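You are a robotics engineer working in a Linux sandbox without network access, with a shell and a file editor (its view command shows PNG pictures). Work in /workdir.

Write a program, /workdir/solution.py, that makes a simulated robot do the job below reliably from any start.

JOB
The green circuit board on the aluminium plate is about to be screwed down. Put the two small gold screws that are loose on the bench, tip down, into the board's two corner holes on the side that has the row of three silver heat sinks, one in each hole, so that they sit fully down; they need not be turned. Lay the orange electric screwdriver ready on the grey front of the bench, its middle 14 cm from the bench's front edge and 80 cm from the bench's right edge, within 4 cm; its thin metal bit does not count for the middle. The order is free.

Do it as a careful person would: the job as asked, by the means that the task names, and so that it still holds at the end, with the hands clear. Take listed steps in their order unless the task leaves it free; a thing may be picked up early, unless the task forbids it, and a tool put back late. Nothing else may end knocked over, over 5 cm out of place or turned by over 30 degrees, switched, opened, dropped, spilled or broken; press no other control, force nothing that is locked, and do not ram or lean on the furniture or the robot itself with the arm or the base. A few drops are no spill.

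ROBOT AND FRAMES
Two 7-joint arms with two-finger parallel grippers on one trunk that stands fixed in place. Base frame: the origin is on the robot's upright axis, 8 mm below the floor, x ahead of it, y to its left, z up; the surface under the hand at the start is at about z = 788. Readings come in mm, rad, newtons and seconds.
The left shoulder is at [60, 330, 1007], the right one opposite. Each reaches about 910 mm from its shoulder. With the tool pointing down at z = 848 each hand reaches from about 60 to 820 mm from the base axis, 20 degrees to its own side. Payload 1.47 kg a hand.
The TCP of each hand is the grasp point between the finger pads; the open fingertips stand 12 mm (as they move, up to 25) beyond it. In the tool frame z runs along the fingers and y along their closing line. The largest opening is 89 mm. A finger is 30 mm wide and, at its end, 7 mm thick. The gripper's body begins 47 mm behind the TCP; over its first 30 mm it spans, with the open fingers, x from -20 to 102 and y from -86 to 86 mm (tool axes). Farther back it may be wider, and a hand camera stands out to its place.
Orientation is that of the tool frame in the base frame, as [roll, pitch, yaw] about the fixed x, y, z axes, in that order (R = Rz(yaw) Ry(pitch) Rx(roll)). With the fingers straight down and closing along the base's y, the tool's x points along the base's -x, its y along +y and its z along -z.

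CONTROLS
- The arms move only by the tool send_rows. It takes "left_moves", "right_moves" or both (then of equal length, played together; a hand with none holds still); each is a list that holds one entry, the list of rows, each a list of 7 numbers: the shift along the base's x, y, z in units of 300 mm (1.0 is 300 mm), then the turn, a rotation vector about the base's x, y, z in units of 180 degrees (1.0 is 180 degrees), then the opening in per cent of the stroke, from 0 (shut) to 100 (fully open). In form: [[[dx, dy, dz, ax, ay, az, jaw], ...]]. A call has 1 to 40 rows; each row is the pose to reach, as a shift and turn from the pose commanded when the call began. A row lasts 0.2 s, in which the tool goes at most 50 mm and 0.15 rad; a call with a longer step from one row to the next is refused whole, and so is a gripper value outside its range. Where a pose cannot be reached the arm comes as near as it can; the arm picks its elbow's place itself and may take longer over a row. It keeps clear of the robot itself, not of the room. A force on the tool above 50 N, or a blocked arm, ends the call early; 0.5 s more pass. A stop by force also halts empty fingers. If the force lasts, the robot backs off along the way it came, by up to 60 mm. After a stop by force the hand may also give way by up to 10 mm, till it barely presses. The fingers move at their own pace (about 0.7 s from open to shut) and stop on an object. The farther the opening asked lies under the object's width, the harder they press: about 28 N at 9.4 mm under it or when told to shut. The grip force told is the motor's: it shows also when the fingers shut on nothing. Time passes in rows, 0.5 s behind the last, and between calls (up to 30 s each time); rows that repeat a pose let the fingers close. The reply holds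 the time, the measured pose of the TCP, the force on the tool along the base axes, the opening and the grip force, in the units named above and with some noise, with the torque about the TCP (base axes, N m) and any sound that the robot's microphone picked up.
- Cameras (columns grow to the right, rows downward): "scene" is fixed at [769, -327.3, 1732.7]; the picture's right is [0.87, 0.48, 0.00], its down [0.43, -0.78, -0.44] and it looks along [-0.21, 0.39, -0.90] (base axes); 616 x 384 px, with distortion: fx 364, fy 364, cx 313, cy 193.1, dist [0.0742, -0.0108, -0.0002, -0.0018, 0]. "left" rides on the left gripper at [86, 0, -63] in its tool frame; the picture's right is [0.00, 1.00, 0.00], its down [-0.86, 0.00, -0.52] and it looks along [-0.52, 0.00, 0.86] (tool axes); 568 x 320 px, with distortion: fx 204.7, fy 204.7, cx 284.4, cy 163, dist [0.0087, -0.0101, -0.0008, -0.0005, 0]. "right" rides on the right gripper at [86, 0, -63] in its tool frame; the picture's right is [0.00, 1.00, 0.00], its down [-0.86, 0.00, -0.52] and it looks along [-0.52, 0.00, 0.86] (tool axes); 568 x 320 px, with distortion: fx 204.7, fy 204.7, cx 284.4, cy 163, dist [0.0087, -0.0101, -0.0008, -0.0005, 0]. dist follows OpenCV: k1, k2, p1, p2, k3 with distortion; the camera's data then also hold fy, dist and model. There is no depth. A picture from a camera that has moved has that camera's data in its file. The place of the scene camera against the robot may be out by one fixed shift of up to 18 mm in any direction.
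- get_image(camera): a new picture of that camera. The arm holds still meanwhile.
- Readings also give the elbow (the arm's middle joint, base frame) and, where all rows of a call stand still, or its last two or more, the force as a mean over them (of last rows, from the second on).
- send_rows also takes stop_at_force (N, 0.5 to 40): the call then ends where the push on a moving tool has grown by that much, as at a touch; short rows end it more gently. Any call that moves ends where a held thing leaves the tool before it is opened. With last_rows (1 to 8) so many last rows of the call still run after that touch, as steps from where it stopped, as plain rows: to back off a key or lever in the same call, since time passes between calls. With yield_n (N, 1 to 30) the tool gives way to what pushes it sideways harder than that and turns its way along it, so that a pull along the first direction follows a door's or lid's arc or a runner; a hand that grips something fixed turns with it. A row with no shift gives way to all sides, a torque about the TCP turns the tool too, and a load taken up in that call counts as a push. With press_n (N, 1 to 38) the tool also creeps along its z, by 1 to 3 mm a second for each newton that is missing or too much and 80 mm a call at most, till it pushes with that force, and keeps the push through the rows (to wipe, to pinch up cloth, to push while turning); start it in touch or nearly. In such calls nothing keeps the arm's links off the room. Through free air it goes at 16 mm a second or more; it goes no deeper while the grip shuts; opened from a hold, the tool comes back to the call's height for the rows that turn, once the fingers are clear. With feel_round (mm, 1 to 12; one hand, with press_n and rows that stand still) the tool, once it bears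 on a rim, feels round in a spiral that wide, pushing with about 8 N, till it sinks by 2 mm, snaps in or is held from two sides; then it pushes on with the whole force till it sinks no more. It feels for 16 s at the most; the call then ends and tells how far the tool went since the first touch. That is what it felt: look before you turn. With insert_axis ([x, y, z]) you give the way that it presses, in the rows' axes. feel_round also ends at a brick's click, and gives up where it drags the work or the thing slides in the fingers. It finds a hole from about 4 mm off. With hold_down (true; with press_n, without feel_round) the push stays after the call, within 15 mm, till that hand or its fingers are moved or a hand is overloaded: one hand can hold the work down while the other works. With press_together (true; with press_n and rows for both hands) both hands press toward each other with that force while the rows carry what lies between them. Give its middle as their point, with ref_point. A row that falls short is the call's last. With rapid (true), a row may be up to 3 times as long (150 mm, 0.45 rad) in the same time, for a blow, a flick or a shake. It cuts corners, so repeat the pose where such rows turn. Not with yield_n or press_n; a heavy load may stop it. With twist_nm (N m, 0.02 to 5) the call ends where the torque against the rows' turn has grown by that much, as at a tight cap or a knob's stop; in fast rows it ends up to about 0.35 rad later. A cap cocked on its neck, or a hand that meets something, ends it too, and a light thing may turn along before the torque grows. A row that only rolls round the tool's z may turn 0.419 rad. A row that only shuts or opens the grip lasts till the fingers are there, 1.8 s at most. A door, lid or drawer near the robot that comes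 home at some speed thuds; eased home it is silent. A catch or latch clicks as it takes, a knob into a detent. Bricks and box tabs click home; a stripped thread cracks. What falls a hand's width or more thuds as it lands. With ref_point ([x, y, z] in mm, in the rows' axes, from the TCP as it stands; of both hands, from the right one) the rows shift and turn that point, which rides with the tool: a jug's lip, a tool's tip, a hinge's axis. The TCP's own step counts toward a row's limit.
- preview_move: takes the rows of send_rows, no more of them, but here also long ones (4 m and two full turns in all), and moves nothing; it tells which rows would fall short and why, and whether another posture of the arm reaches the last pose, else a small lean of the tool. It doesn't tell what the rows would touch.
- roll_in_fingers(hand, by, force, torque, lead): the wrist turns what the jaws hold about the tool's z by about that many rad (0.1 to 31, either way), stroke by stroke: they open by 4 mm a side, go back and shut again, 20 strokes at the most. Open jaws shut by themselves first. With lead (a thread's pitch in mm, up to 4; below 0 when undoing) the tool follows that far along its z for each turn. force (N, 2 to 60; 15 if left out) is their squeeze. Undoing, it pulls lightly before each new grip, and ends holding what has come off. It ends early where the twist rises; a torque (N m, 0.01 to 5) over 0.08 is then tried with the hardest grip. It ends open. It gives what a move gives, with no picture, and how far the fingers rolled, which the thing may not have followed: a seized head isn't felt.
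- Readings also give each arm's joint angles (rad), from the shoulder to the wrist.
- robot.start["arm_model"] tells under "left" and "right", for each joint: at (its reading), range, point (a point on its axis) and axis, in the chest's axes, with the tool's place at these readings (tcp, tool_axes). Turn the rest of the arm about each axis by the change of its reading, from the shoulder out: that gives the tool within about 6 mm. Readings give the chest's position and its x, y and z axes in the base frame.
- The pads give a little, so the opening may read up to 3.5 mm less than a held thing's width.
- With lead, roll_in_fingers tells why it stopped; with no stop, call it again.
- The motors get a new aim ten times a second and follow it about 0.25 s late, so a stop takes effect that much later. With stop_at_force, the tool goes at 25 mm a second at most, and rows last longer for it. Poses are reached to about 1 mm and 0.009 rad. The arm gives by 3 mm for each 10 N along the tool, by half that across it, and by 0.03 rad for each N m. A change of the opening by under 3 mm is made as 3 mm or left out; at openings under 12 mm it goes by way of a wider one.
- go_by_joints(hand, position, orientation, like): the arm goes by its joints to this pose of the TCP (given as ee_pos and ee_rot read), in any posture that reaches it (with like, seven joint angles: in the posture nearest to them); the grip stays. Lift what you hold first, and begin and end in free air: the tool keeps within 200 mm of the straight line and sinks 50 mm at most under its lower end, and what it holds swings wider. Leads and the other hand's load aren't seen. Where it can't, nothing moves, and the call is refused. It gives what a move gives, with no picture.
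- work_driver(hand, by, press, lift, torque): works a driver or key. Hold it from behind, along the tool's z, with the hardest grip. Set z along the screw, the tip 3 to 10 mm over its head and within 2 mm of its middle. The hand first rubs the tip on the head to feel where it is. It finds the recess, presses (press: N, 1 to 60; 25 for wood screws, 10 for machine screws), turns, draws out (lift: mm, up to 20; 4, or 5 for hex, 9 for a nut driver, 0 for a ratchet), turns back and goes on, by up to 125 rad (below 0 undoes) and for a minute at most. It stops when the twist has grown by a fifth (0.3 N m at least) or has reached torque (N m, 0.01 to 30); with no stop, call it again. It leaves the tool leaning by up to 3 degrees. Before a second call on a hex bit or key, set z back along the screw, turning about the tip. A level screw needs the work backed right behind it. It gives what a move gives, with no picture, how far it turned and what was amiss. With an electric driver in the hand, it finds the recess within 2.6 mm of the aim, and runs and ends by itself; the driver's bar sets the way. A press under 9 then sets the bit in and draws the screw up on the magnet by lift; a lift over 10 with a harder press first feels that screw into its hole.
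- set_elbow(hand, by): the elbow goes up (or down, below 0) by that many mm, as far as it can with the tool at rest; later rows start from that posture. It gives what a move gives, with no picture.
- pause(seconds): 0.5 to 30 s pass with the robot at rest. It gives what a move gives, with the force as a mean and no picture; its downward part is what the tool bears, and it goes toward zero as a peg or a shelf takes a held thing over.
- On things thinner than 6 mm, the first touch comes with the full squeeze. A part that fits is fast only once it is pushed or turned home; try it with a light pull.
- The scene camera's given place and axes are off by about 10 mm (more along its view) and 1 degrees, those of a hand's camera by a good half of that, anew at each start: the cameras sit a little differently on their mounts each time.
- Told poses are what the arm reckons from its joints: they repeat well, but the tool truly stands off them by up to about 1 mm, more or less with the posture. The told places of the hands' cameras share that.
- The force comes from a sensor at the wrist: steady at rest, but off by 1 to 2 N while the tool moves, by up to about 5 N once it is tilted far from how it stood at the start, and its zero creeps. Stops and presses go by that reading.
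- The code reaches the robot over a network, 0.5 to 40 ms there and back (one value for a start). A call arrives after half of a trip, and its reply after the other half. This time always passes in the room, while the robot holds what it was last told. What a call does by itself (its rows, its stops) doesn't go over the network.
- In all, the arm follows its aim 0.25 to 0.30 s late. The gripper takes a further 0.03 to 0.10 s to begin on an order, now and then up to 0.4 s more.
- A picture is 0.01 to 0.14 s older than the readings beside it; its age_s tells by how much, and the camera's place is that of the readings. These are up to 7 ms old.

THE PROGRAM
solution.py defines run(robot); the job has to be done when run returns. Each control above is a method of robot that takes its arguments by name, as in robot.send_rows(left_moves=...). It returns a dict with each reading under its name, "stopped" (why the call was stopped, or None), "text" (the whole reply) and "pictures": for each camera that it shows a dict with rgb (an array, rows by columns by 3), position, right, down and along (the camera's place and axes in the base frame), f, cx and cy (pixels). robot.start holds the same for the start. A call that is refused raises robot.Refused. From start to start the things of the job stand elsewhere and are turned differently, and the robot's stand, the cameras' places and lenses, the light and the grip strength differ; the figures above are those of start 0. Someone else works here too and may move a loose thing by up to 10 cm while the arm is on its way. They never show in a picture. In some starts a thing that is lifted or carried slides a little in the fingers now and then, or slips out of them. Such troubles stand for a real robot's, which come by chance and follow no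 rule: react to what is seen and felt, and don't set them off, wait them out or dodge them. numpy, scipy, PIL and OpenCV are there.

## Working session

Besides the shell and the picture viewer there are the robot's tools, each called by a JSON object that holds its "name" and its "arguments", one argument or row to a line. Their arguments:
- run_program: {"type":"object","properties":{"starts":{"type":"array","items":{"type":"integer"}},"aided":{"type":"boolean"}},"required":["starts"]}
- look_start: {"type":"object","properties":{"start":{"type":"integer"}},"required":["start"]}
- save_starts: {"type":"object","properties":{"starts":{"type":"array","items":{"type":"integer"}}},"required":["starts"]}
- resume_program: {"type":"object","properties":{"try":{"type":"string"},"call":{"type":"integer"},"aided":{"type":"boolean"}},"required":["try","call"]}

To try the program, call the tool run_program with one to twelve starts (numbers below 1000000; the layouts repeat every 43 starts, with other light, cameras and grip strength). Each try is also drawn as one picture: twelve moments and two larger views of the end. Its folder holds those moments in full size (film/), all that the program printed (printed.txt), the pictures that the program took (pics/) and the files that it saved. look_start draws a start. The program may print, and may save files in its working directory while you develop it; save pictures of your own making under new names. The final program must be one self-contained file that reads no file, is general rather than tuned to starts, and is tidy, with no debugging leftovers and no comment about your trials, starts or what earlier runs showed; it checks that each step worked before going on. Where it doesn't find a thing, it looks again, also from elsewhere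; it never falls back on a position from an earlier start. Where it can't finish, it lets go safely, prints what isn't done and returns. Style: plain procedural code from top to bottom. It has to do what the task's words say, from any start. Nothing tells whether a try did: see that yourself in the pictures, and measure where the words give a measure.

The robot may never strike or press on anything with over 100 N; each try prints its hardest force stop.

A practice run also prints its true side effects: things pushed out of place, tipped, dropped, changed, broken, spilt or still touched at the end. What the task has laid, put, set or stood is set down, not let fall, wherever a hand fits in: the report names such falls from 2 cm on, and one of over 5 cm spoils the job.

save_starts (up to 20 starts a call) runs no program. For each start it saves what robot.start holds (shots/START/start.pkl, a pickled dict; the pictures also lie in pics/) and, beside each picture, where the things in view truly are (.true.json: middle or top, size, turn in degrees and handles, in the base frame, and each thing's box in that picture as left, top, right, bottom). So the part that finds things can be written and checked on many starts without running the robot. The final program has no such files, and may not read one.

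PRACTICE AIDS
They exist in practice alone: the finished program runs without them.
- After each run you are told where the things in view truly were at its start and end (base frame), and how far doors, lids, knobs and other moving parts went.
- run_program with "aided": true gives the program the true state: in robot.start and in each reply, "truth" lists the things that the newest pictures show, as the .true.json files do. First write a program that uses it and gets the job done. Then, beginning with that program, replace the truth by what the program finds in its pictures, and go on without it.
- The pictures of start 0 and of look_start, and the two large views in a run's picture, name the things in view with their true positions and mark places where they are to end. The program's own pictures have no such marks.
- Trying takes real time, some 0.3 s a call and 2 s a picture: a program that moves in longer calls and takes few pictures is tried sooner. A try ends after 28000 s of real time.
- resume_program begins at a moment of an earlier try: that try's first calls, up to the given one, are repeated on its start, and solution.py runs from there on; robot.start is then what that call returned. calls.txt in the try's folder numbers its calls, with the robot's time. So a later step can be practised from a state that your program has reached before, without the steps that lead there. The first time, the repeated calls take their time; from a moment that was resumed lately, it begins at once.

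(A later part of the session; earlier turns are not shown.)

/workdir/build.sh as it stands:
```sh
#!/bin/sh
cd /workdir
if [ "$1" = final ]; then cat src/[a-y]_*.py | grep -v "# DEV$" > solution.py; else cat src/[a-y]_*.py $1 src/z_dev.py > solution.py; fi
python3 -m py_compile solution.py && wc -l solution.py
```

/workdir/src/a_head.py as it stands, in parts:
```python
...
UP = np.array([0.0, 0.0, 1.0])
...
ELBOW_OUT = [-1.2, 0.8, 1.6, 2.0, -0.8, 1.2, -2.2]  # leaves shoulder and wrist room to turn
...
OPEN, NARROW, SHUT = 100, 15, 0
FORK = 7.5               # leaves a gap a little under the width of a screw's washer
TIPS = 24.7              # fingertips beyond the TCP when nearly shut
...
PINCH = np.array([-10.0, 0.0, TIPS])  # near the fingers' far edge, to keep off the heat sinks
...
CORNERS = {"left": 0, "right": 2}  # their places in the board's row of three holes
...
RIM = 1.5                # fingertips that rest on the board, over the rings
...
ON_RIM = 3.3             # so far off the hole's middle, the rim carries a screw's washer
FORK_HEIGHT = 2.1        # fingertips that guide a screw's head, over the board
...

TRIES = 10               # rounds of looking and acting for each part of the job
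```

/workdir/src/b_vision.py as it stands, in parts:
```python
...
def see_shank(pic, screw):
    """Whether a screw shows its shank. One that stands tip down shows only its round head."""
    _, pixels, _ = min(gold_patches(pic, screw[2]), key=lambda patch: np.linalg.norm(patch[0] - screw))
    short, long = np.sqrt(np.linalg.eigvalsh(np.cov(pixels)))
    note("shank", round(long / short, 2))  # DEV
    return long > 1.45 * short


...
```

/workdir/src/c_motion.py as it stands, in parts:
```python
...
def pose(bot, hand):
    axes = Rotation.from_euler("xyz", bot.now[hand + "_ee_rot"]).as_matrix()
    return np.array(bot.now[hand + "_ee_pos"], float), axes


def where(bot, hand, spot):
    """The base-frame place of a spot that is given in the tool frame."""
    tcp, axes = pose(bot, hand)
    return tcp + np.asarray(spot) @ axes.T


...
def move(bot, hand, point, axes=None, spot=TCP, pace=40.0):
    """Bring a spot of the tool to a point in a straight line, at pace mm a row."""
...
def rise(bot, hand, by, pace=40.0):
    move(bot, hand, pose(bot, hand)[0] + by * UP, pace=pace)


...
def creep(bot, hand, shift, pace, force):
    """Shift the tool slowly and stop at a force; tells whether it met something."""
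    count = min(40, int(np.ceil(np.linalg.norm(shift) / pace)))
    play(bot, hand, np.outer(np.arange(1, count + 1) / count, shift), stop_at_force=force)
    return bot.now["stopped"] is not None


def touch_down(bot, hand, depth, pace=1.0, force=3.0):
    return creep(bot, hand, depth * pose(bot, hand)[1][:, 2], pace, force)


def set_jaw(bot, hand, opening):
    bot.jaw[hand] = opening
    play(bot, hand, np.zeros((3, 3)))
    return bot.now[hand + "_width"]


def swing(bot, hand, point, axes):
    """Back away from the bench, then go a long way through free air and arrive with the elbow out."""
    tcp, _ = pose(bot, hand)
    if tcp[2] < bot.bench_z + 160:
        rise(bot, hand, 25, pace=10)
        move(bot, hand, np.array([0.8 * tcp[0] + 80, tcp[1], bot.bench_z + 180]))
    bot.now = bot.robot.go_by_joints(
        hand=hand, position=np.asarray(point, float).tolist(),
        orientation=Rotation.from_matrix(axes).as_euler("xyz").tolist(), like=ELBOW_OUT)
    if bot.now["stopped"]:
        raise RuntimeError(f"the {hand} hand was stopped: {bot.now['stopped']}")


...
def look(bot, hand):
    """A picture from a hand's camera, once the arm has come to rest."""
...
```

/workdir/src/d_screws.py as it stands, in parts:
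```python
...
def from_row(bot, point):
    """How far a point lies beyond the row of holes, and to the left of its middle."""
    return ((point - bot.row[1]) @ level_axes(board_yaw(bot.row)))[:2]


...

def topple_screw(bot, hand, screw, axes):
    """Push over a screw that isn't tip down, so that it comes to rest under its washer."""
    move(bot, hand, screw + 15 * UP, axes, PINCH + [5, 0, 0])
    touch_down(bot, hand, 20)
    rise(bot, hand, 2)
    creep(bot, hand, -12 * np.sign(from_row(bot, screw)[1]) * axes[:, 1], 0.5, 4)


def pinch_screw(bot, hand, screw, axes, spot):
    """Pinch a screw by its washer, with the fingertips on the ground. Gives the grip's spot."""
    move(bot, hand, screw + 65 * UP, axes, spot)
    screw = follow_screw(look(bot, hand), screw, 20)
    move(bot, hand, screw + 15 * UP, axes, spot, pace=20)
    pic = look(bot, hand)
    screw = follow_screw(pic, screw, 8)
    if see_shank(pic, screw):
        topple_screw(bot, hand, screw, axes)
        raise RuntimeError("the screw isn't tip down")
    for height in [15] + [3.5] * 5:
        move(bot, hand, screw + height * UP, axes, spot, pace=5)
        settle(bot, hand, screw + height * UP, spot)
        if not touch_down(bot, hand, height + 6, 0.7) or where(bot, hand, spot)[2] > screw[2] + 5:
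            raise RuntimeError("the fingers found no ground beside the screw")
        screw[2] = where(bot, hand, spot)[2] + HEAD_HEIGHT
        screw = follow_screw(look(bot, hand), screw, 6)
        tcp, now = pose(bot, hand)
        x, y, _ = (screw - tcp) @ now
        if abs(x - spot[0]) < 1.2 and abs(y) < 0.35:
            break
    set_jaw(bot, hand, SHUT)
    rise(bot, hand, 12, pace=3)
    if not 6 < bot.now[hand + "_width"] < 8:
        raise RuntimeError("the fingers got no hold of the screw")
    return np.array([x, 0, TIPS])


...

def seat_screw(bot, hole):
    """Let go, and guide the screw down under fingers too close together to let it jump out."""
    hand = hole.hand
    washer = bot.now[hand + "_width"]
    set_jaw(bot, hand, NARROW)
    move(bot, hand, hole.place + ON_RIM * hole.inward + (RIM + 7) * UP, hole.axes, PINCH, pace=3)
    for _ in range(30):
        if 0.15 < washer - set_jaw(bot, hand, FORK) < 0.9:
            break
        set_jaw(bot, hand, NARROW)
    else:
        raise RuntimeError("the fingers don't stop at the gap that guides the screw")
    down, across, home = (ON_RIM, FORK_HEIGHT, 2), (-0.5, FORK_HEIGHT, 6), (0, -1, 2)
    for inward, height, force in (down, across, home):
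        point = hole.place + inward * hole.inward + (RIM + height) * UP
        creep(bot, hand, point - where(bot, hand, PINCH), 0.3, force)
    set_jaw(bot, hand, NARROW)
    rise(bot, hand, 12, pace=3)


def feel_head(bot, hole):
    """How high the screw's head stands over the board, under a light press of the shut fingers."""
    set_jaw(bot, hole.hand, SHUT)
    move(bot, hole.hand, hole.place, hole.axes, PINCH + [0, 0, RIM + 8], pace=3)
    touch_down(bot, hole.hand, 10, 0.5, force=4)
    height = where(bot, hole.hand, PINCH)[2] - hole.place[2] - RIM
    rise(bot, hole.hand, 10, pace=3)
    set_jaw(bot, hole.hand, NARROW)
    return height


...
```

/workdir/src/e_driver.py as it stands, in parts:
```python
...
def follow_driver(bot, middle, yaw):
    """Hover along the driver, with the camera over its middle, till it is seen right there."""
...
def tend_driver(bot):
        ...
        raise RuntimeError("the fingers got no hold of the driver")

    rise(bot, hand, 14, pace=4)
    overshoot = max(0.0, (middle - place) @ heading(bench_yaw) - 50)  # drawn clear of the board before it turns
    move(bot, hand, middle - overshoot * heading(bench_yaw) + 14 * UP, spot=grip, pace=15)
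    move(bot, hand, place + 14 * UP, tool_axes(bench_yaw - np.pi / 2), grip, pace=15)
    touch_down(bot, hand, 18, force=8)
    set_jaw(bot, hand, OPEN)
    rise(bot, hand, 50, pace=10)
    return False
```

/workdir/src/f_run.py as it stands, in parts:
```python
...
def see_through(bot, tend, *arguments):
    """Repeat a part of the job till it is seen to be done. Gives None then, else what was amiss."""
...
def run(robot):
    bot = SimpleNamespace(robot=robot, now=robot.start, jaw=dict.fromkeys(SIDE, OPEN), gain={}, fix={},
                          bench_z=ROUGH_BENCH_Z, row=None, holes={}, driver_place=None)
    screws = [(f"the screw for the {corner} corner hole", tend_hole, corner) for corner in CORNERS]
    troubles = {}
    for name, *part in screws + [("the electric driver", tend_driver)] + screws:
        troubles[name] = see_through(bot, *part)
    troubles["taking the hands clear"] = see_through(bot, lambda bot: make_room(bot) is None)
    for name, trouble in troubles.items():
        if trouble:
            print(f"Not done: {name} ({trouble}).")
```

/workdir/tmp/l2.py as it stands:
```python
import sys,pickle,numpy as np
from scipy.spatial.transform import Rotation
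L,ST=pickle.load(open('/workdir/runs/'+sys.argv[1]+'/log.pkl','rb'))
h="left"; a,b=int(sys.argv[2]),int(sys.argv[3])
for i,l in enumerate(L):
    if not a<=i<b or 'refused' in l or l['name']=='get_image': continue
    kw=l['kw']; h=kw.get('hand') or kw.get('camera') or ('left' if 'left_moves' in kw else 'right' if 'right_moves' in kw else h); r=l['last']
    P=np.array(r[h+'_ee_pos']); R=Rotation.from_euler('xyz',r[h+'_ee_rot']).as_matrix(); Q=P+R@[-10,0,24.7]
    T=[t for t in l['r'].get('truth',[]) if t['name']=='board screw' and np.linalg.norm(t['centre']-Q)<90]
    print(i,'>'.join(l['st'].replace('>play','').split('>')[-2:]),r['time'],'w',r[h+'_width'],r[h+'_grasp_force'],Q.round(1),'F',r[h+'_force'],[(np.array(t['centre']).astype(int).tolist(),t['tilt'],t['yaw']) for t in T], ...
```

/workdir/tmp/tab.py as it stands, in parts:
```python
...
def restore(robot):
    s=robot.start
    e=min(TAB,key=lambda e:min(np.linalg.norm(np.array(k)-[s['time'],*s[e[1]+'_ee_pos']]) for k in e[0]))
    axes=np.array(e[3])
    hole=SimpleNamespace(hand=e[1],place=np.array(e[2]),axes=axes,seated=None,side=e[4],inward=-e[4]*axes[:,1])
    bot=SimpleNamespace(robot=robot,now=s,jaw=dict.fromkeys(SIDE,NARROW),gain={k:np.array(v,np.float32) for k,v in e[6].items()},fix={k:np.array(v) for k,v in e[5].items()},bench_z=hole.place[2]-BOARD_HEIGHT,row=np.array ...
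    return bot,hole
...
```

View /workdir/tmp/m.png

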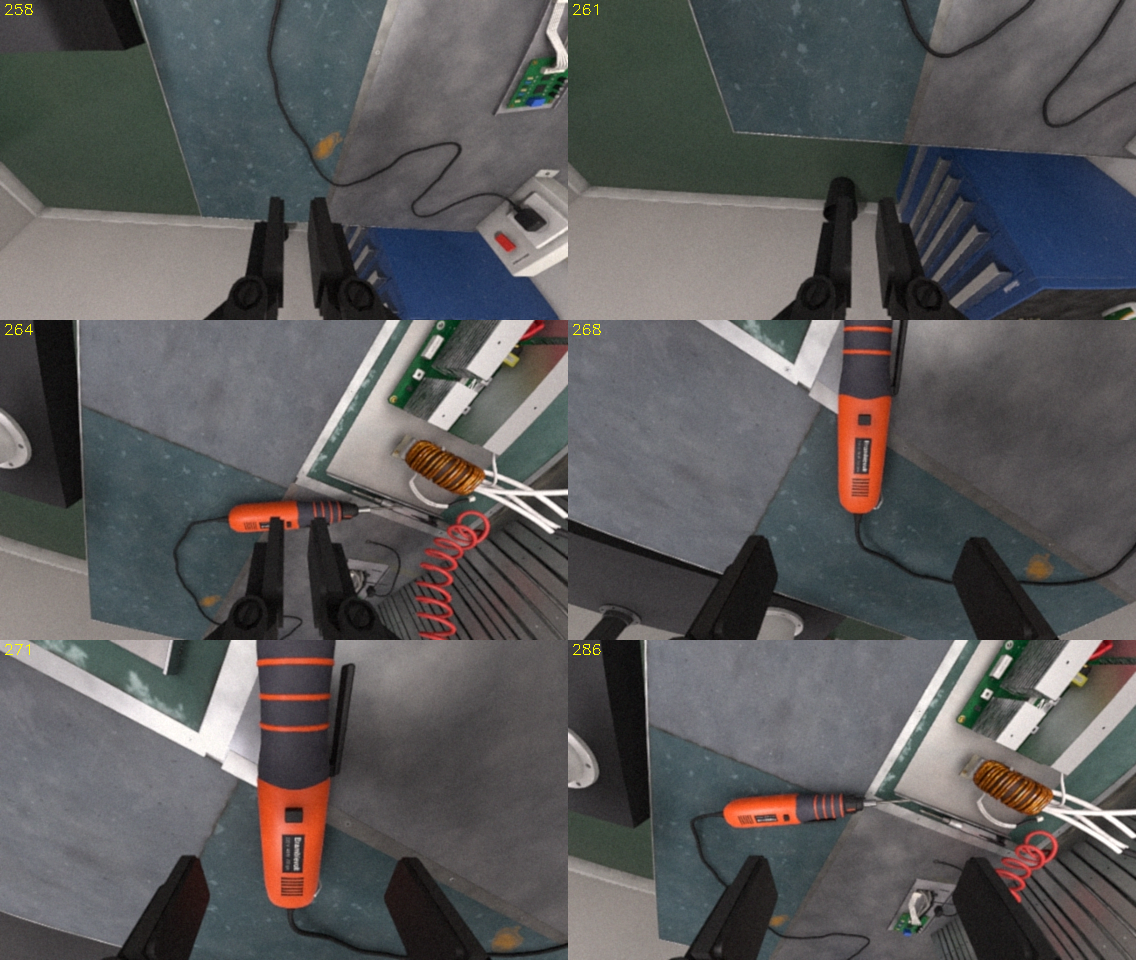

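```bash
cd /workdir && python3 - <<'E'
import pickle,numpy as np,glob,collections
c=collections.Counter(); w=collections.Counter()
for d in sorted(glob.glob('/workdir/runs/02[78]_start*')):
    L,ST=pickle.load(open(d+'/log.pkl','rb'))
    for i,l in enumerate(L):
        if 'seat_screw>set_jaw' in l['st']:
            h='left' if 'left_moves' in l['kw'] else 'right'; x=l['last'][h+'_width']
            if x<10: c[x]+=1
            if 'seat_screw' not in L[i-1]['st']: w[L[i-1]['last'][h+'_width']]+=1
print(sorted(c.items()),sorted(w.items()))
E
python3 - <<'E'
p='/workdir/src/d_screws.py'; s=open(p).read()
old=s[s.index("def seat_screw"):s.index("def feel_head")]
new='''def guide(bot, hole, inward, height, force):
    """Creep the fingertips to a place by the hole. Gives the height over the board that they reach."""
    point = hole.place + inward * hole.inward + (RIM + height) * UP
    creep(bot, hole.hand, point - where(bot, hole.hand, PINCH), 0.3, force)
    return where(bot, hole.hand, PINCH)[2] - hole.place[2] - RIM


def seat_screw(bot, hole):
    """Let go, and guide the screw down under fingers too close together to let it jump out."""
    hand = hole.hand
    washer = bot.now[hand + "_width"]
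    set_jaw(bot, hand, NARROW)
    move(bot, hand, hole.place + ON_RIM * hole.inward + (RIM + 7) * UP, hole.axes, PINCH, pace=3)
    for _ in range(40):
        if 0.5 < washer - set_jaw(bot, hand, FORK) < 1.15:
            break
        set_jaw(bot, hand, NARROW)
    else:
        raise RuntimeError("the fingers don't stop at the gap that guides the screw")
    guide(bot, hole, ON_RIM, FORK_HEIGHT, 2)
    for sweep in [(-0.6, 0)] + [(1, -1, 0)] * 5:
        for inward in sweep:
            guide(bot, hole, inward, FORK_HEIGHT, 6)
        if guide(bot, hole, 0, -1, 2) < 0.8:
            break
    set_jaw(bot, hand, NARROW)
    rise(bot, hand, 12, pace=3)


'''
s=s.replace(old,new)
old=s[s.index("def topple_screw"):s.index("def pinch_screw")]
new='''def topple_screw(bot, hand, screw, axes):
    """Push over a screw that isn't tip down: by its shank if that stands up, then by its head."""
    move(bot, hand, screw + 15 * UP, axes, PINCH + [5, 0, 0])
    touch_down(bot, hand, 20)
    ground = where(bot, hand, PINCH)
    way = -np.sign(from_row(bot, screw)[1]) * axes[:, 1]
    for aside, height in ((0, 9), (12, 9), (0, 9), (0, 2), (14, 2)):
        creep(bot, hand, ground + aside * way + height * UP - where(bot, hand, PINCH), 0.5, 4)


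'''
s=s.replace(old,new)
s=s.replace('''    move(bot, hand, screw + 15 * UP, axes, spot, pace=20)
    pic = look(bot, hand)
''','''    if creep(bot, hand, screw + 15 * UP - where(bot, hand, spot), 4, 4):
        raise RuntimeError("something is in the way of the fingers")
    pic = look(bot, hand)
''')
open(p,'w').write(s)
p='/workdir/src/b_vision.py'; s=open(p).read(); open(p,'w').write(s.replace("1.45 * short","1.5 * short"))
p='/workdir/src/a_head.py'; s=open(p).read(); open(p,'w').write(s.replace("FORK = 7.5 ","FORK = 7.1 "))
p='/workdir/src/e_driver.py'; s=open(p).read()
s=s.replace('''    rise(bot, hand, 50, pace=10)
    return False''','''    rise(bot, hand, 50, pace=10)
    middle, _ = follow_driver(bot, place, bench_yaw + np.pi / 2)
    return np.linalg.norm(middle - place) < 15''')
open(p,'w').write(s)
p='/workdir/src/c_motion.py'; s=open(p).read()
s=s.replace('''    bot.now = bot.robot.go_by_joints(
        hand=hand, position=np.asarray(point, float).tolist(),
        orientation=Rotation.from_matrix(axes).as_euler("xyz").tolist(), like=ELBOW_OUT)
''','''    point, angles = np.asarray(point, float), Rotation.from_matrix(axes).as_euler("xyz")
    try:
        bot.now = bot.robot.go_by_joints(hand=hand, position=point.tolist(),
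                                         orientation=angles.tolist(), like=ELBOW_OUT)
    except bot.robot.Refused:
        move(bot, hand, point, axes)
''')
open(p,'w').write(s)
E
cat > tmp/e14.py <<'E'
def run(robot):
    bot,hole=restore(robot)
    print(see_through(bot,tend_hole,list(bot.holes)[0]))
E
./build.sh "tmp/tab.py tmp/e14.py"
```

```text
[(5.7, 1), (6.1, 7), (6.2, 3), (6.4, 2), (6.5, 8), (6.6, 1), (6.8, 26), (6.9, 8), (7.6, 1)] [(7.0, 4), (7.1, 11), (7.2, 25), (7.3, 8)]
884 solution.py
```

{"name": "resume_program", "arguments": {
  "try": "028_start100",
  "call": 85,
  "aided": true
}}

```text
start 100: the program ran to its end; ended at 584 s after 245 calls; force stops 0; side effects: none; picture: runs/034_start100/film.png
truly, at the start (base frame, mm): near left screw hole top [656.0, 274.0, 783.0], turned -86.0 degrees; near right screw hole top [675.0, 108.0, 783.0], turned -86.0 degrees; electric screwdriver middle [558.0, -65.0, 796.0], turned -112.0 degrees; grey bench front top [420.0, 322.0, 774.0], turned -86.0 degrees; direction switch middle [557.0, -60.0, 820.0], slid to 0.0 (shut 0.0, open 9.0); screwdriver trigger middle [596.0, -30.0, 796.0], turned to -0.0 degrees (shut 0.0, open 6.0); torque ring middle [593.0, 30.0, 796.0], turned to -0.0 degrees (shut -60.0, open 60.0); screwdriver bit middle [609.0, 68.0, 796.0], turned to -0.0 degrees (shut 0.0, open 360.0); bright blue parts bin middle [590.0, 577.0, 797.0], turned -88.0 degrees; power board middle [738.0, 200.0, 813.0], turned -83.0 degrees; dark blue parts bin middle [665.0, 576.0, 794.0], turned -88.0 degrees
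truly, at the end (base frame, mm): board screw middle [661.0, 255.0, 792.0], turned 38.0 degrees; near left screw hole top [656.0, 274.0, 783.0], turned -86.0 degrees; near right screw hole top [675.0, 108.0, 783.0], turned -86.0 degrees; electric screwdriver middle [558.0, -65.0, 796.0], turned -112.0 degrees; grey bench front top [420.0, 322.0, 774.0], turned -86.0 degrees; power board middle [737.0, 199.0, 813.0], turned -83.0 degrees; aluminium chassis plate middle [759.0, 177.0, 821.0], turned -83.0 degrees; screwdriver bit middle [609.0, 68.0, 796.0], turned to -0.0 degrees (shut 0.0, open 360.0); thermistor wire middle [821.0, 99.0, 829.0]; torque ring middle [593.0, 30.0, 796.0], turned to -0.0 degrees (shut -60.0, open 60.0); choke lead middle [896.0, 132.0, 867.0]; choke lead middle [892.0, 103.0, 823.0]; sensor lead middle [830.0, 22.0, 789.0]; screwdriver trigger middle [596.0, -30.0, 796.0], turned to -0.0 degrees (shut 0.0, open 6.0); sensor lead middle [830.0, 19.0, 789.0]; choke lead middle [899.0, 85.0, 815.0]
truly, parts that move: direction switch slides from 0 (shut) to 9 (open) mm: 0 at the start, 0 to 0 on the way, 0 at the end; screwdriver trigger turns from 0 (shut) to 6 (open) degrees: -0 at the start, -0 to -0 on the way, -0 at the end; torque ring turns from -60 (shut) to 60 (open) degrees: -0 at the start, -0 to -0 on the way, -0 at the end; screwdriver bit turns from 0 (shut) to 360 (open) degrees: -0 at the start, -0 to -0 on the way, -0 at the end; air screwdriver bit turns from 0 (shut) to 360 (open) degrees: 0 at the start, 0 to 0 on the way, 0 at the end
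the screw isn't tip down
```

```bash
cd /workdir && python3 tmp/l2.py 034_start100 0 400 | grep "topple\|seat_screw\|guide\|pinch_screw>set_jaw" | cut -c1-125 | head -50
```

```text
9 topple_screw>move 125.2 w 13.3 0.1 [666.4 275.6 802.2] F [-0.2, 0.0, 0.3] [([659, 274, 792], 179, 54.0)]  
11 topple_screw>creep 133.6 w 13.3 0.0 [667.2 276.  795.2] F [-0.2, 0.1, 0.2] [([659, 274, 792], 180, 54.0)]  
12 topple_screw>creep 139.2 w 13.3 0.0 [668.  264.3 795.3] F [-0.3, 0.0, 0.6] [([659, 274, 792], 179, 54.0)]  
13 topple_screw>creep 144.6 w 13.3 0.1 [666.  275.4 795.6] F [-0.1, 0.4, 0.3] [([659, 274, 792], 180, 54.0)]  
14 topple_screw>creep 148.1 w 13.3 0.0 [667.2 276.2 787.8] F [-0.2, -0.1, 0.5] [([659, 274, 792], 180, 54.0)]  
15 topple_screw>creep 150.1 w 13.3 0.9 [667.5 275.  788. ] F [-0.6, 1.8, 0.5] [([659, 274, 792], 180, 54.0)] stopped in row 7
30 topple_screw>move 165.7 w 13.3 0.1 [665.5 275.1 801.7] F [0.1, 0.0, 0.4] [([659, 274, 792], 180, 54.0)]  
32 topple_screw>creep 174.2 w 13.3 0.1 [666.2 275.2 794.9] F [-0.3, 0.2, 0.5] [([659, 274, 792], 180, 54.0)]  
33 topple_screw>creep 179.5 w 13.3 0.1 [667.3 263.4 795.3] F [0.0, 0.3, 0.2] [([659, 274, 792], 180, 54.0)]  
34 topple_screw>creep 184.9 w 13.3 0.1 [666.4 275.2 795.7] F [0.0, 0.1, 0.4] [([659, 274, 792], 180, 54.0)]  
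35 topple_screw>creep 188.5 w 13.3 0.1 [666.  275.3 788.3] F [0.0, 0.2, 0.2] [([659, 274, 792], 180, 54.0)]  
36 topple_screw>creep 194.9 w 13.3 0.0 [667.  261.7 788.6] F [-0.3, 0.1, 0.5] [([660, 266, 792], 172, 52.0)] stopped in row 2
56 topple_screw>move 216.4 w 13.3 0.2 [666.7 264.6 802. ] F [0.1, 0.1, 0.4] [([660, 265, 792], 180, 52.0)]  
58 topple_screw>creep 223.2 w 13.3 0.1 [667.1 264.6 804.1] F [0.1, 0.1, 0.3] [([660, 265, 792], 180, 52.0)]  
59 topple_screw>creep 228.6 w 13.3 0.1 [668.4 253.6 804.1] F [-0.1, 0.1, 0.2] [([660, 265, 792], 180, 52.0)]  
60 topple_screw>creep 233.7 w 13.3 0.1 [666.8 264.2 804.1] F [-0.2, 0.2, 0.5] [([660, 265, 792], 180, 52.0)]  
61 topple_screw>creep 237.1 w 13.3 0.0 [666.4 265.  798. ] F [0.3, 0.1, 0.5] [([660, 265, 792], 180, 52.0)]  
62 topple_screw>creep 243.5 w 13.3 0.0 [669.3 251.5 797.4] F [0.0, 0.0, 0.3] [([660, 265, 792], 180, 52.0)]  
82 topple_screw>move 264.2 w 13.3 0.1 [666.6 264.7 802. ] F [-0.1, 0.1, 0.3] [([660, 265, 792], 180, 52.0)]  
84 topple_screw>creep 270.7 w 13.3 0.0 [666.8 265.9 804.5] F [-0.2, -0.2, 0.3] [([660, 265, 792], 180, 52.0)]  
85 topple_screw>creep 276.5 w 13.3 0.0 [668.2 253.2 803.8] F [-0.3, 0.1, 0.3] [([660, 265, 792], 180, 52.0)]  
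86 topple_screw>creep 282.1 w 13.3 0.2 [667.6 264.8 804.2] F [0.2, -0.3, 0.2] [([660, 265, 792], 180, 52.0)]  
87 topple_screw>creep 285.7 w 13.3 0.1 [668.4 265.7 797.9] F [-0.1, -0.3, 0.6] [([660, 265, 792], 180, 52.0)]  
88 topple_screw>creep 292.1 w 13.3 0.1 [668.9 251.1 796.3] F [-0.1, 0.3, 0.1] [([660, 265, 792], 180, 52.0)]  
108 topple_screw>move 313.0 w 13.3 0.1 [666.7 265.6 801.1] F [0.2, 0.1, 0.3] [([660, 265, 792], 180, 52.0)]  
110 topple_screw>creep 319.6 w 13.3 0.1 [666.8 265.3 804.7] F [0.0, -0.4, 0.1] [([660, 265, 792], 180, 52.0)]  
111 topple_screw>creep 324.9 w 13.3 0.0 [668.5 253.2 804.1] F [-0.1, 0.0, 0.4] [([660, 265, 792], 180, 52.0)]  
112 topple_screw>creep 330.7 w 13.3 0.2 [667.2 265.9 804. ] F [0.3, 0.1, 0.7] [([660, 265, 792], 180, 52.0)]  
113 topple_screw>creep 334.1 w 13.3 0.1 [667.1 266.1 797. ] F [0.0, -0.3, 0.6] [([660, 265, 792], 180, 52.0)]  
114 topple_screw>creep 340.5 w 13.3 0.0 [668.7 252.2 797.7] F [-0.1, 0.1, 0.7] [([660, 265, 792], 180, 52.0)]  
134 topple_screw>move 361.6 w 13.3 0.1 [666.9 265.3 801.3] F [-0.1, -0.3, 0.3] [([660, 265, 792], 180, 52.0)]  
136 topple_screw>creep 368.2 w 13.3 0.0 [667.4 265.4 804.7] F [0.2, 0.1, 0.6] [([660, 265, 792], 180, 52.0)]  
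137 topple_screw>creep 373.8 w 13.3 0.0 [669.2 252.9 803.7] F [0.1, 0.0, 0.3] [([660, 265, 792], 180, 52.0)]  
138 topple_screw>creep 379.6 w 13.3 0.1 [667.6 265.3 804.3] F [0.0, -0.1, 0.3] [([660, 265, 792], 180, 52.0)]  
139 topple_screw>creep 383.2 w 13.3 0.1 [667.9 265.6 797.1] F [-0.1, 0.0, 0.6] [([660, 265, 792], 180, 52.0)]  
140 topple_screw>creep 389.6 w 13.3 0.1 [669.5 251.5 797.3] F [-0.1, -0.3, 0.0] [([660, 265, 792], 180, 52.0)]  
160 topple_screw>move 410.7 w 13.3 0.0 [666.9 265.  801.5] F [-0.3, 0.0, 0.1] [([660, 265, 792], 180, 52.0)]  
162 topple_screw>creep 417.2 w 13.3 0.1 [667.1 265.7 804.1] F [0.0, 0.1, 0.1] [([660, 265, 792], 180, 52.0)]  
163 topple_screw>creep 422.8 w 13.3 0.1 [667.9 254.1 803.8] F [-0.2, 0.1, -0.1] [([660, 265, 792], 180, 52.0)]  
164 topple_screw>creep 428.2 w 13.3 0.1 [667.1 265.5 804.4] F [0.0, 0.0, 0.2] [([660, 265, 792], 180, 52.0)]  
165 topple_screw>creep 431.8 w 13.3 0.1 [667.2 265.5 796.8] F [0.1, 0.0, -0.2] [([660, 265, 792], 180, 52.0)]  
166 topple_screw>creep 437.9 w 13.3 0.0 [668.2 251.5 797.4] F [-0.1, 0.0, -0.2] [([660, 265, 792], 180, 52.0)]  
186 topple_screw>move 458.9 w 13.3 0.1 [667.3 265.7 800.7] F [0.2, 0.0, 0.1] [([660, 265, 792], 180, 52.0)]  
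188 topple_screw>creep 465.5 w 13.3 0.0 [667.1 265.7 804.8] F [0.3, 0.2, 0.0] [([660, 265, 792], 180, 52.0)]  
189 topple_screw>creep 471.1 w 13.3 0.0 [668.  254.  803.9] F [0.1, 0.0, -0.2] [([660, 265, 792], 180, 52.0)]  
190 topple_screw>creep 476.4 w 13.3 0.1 [667.1 264.5 803.8] F [-0.1, -0.2, 0.1] [([660, 265, 792], 180, 52.0)]  
191 topple_screw>creep 479.6 w 13.3 0.0 [667.4 266.2 798. ] F [0.2, 0.0, -0.1] [([660, 265, 792], 180, 52.0)]  
192 topple_screw>creep 486.2 w 13.3 0.1 [668.4 252.1 797.2] F [-0.1, -0.3, -0.2] [([660, 265, 792], 180, 52.0)]  
212 topple_screw>move 507.3 w 13.3 0.1 [666.3 265.4 801.5] F [-0.2, 0.3, 0.4] [([660, 265, 792], 180, 52.0)]  
214 topple_screw>creep 514.0 w 13.3 0.1 [666.9 265.1 804.7] F [0.0, -0.2, -0.2] [([660, 265, 792], 180, 52.0)]  
```

```bash
cd /workdir && python3 - <<'E'
p='/workdir/src/d_screws.py'; s=open(p).read()
old=s[s.index("def topple_screw"):s.index("def pinch_screw")]
new='''def topple_screw(bot, hand, screw):
    """Push a screw that isn't tip down and tip it over, so that it may come to rest on its washer."""
    way = -np.sign(from_row(bot, screw)[1]) * pose(bot, hand)[1][:, 1]
    touch_down(bot, hand, 25)
    for shift in (1.2 * UP, 6 * way, 6 * way + 7 * UP):
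        creep(bot, hand, shift, 0.4, 4)


'''
s=s.replace(old,new).replace("topple_screw(bot, hand, screw, axes)","topple_screw(bot, hand, screw)")
open(p,'w').write(s)
E
./build.sh "tmp/tab.py tmp/e14.py"
```

```text
882 solution.py
```

{"name": "resume_program", "arguments": {
  "try": "028_start100",
  "call": 85,
  "aided": true
}}

```text
start 100: the program ran to its end; ended at 265 s after 98 calls; force stops 0; side effects: none; picture: runs/035_start100/film.png
truly, at the start (base frame, mm): near left screw hole top [656.0, 274.0, 783.0], turned -86.0 degrees; near right screw hole top [675.0, 108.0, 783.0], turned -86.0 degrees; electric screwdriver middle [558.0, -65.0, 796.0], turned -112.0 degrees; grey bench front top [420.0, 322.0, 774.0], turned -86.0 degrees; direction switch middle [557.0, -60.0, 820.0], slid to 0.0 (shut 0.0, open 9.0); screwdriver trigger middle [596.0, -30.0, 796.0], turned to -0.0 degrees (shut 0.0, open 6.0); torque ring middle [593.0, 30.0, 796.0], turned to -0.0 degrees (shut -60.0, open 60.0); screwdriver bit middle [609.0, 68.0, 796.0], turned to -0.0 degrees (shut 0.0, open 360.0); bright blue parts bin middle [590.0, 577.0, 797.0], turned -88.0 degrees; power board middle [738.0, 200.0, 813.0], turned -83.0 degrees; dark blue parts bin middle [665.0, 576.0, 794.0], turned -88.0 degrees
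truly, at the end (base frame, mm): board screw middle [656.0, 274.0, 782.0], turned -13.0 degrees; near left screw hole top [656.0, 274.0, 783.0], turned -86.0 degrees; near right screw hole top [675.0, 108.0, 783.0], turned -86.0 degrees; electric screwdriver middle [558.0, -65.0, 796.0], turned -112.0 degrees; grey bench front top [420.0, 322.0, 774.0], turned -86.0 degrees; power board middle [738.0, 200.0, 813.0], turned -83.0 degrees; aluminium chassis plate middle [759.0, 178.0, 821.0], turned -83.0 degrees; screwdriver bit middle [609.0, 68.0, 796.0], turned to -0.0 degrees (shut 0.0, open 360.0); thermistor wire middle [821.0, 99.0, 829.0]; torque ring middle [593.0, 30.0, 796.0], turned to -0.0 degrees (shut -60.0, open 60.0); choke lead middle [896.0, 132.0, 867.0]; choke lead middle [892.0, 103.0, 823.0]; dark green screw box middle [749.0, 556.0, 800.0], turned -88.0 degrees; dark blue parts bin middle [665.0, 576.0, 794.0], turned -88.0 degrees; screwdriver trigger middle [596.0, -30.0, 796.0], turned to -0.0 degrees (shut 0.0, open 6.0); bright blue parts bin middle [590.0, 577.0, 797.0], turned -88.0 degrees
truly, parts that move: direction switch slides from 0 (shut) to 9 (open) mm: 0 at the start, 0 to 0 on the way, 0 at the end; screwdriver trigger turns from 0 (shut) to 6 (open) degrees: -0 at the start, -0 to -0 on the way, -0 at the end; torque ring turns from -60 (shut) to 60 (open) degrees: -0 at the start, -0 to -0 on the way, -0 at the end; screwdriver bit turns from 0 (shut) to 360 (open) degrees: -0 at the start, -0 to -0 on the way, -0 at the end; air screwdriver bit turns from 0 (shut) to 360 (open) degrees: 0 at the start, 0 to 0 on the way, 0 at the end
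None
```

```bash
cd /workdir && python3 tmp/l2.py 035_start100 0 400 | grep "topple\|seat_screw\|guide\|pinch_screw>set_jaw" | sed 's/ F \[[^]]*\]//' | cut -c1-105 | head -24; grep TROU runs/035_start100/notes.txt
```

```text
10 topple_screw>creep 129.8 w 13.3 0.1 [656.5 274.2 787.3] [([659, 274, 792], 180, 54.0)]  
11 topple_screw>creep 133.5 w 13.3 0.0 [656.9 269.  787.4] [([659, 272, 792], 180, 45.0)]  
12 topple_screw>creep 138.7 w 13.3 0.1 [657.7 262.7 794.8] [([659, 271, 792], 180, 42.0)]  
28 topple_screw>creep 158.8 w 13.3 0.0 [655.8 269.5 787.4] [([659, 271, 792], 180, 42.0)]  
29 topple_screw>creep 162.4 w 13.3 0.1 [656.6 263.9 787.5] [([658, 272, 790], 93, 11.0)]  
30 topple_screw>creep 167.8 w 13.3 0.1 [657.5 257.5 794.9] [([659, 266, 784], 0, -6.0)]  
62 pinch_screw>set_jaw 208.7 w 7.2 24.6 [655.3 265.5 786.4] [([658, 266, 784], 1, -6.0)]  
78 seat_screw>set_jaw 234.8 w 13.3 0.0 [652.2 270.3 786.3] [([656, 271, 784], 0, -5.0)]  
79 seat_screw>move 235.9 w 13.3 0.0 [654.8 269.7 792.4] [([656, 271, 784], 0, -5.0)]  
80 seat_screw>set_jaw 237.3 w 6.5 0.0 [654.3 270.  793.7] [([656, 271, 784], 0, -5.0)]  
81 guide>creep 242.0 w 6.5 0.2 [655.2 270.6 788.5] [([655, 271, 784], 0, -6.0)] stopped in row 19 (left h
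82 guide>creep 245.2 w 6.5 0.0 [654.7 274.5 787.9] [([656, 274, 782], 0, -11.0)]  
83 guide>creep 246.6 w 6.5 0.1 [654.7 273.1 788.1] [([656, 274, 782], 0, -11.0)]  
84 guide>creep 249.3 w 6.5 0.0 [654.7 273.2 786.5] [([656, 274, 782], 0, -13.0)] stopped in row 11 (left 
85 seat_screw>set_jaw 250.7 w 13.7 0.0 [654.7 273.3 786.5] [([656, 274, 782], 0, -13.0)]  
[13] TROUBLE the screw isn't tip down
[31] TROUBLE the screw isn't tip down
```

```bash
cd /workdir && python3 - <<'E'
p='/workdir/src/f_run.py'; s=open(p).read()
old=s[s.index("    screws = [(f"):s.index('    troubles["taking')]
new='''    screws = [(f"the screw for the {corner} corner hole", tend_hole, corner) for corner in CORNERS]
    parts = screws + [("the electric driver", tend_driver)]
    troubles = {}
    for name, *part in parts + screws:
        troubles[name] = see_through(bot, *part)
    for name, *part in parts:
        if troubles[name]:
            troubles[name] = see_through(bot, *part)
'''
open(p,'w').write(s.replace(old,new))
p='/workdir/src/a_head.py'; s=open(p).read(); open(p,'w').write(s.replace("TRIES = 10 ","TRIES = 7  "))
E
./build.sh
```

```text
869 solution.py
```

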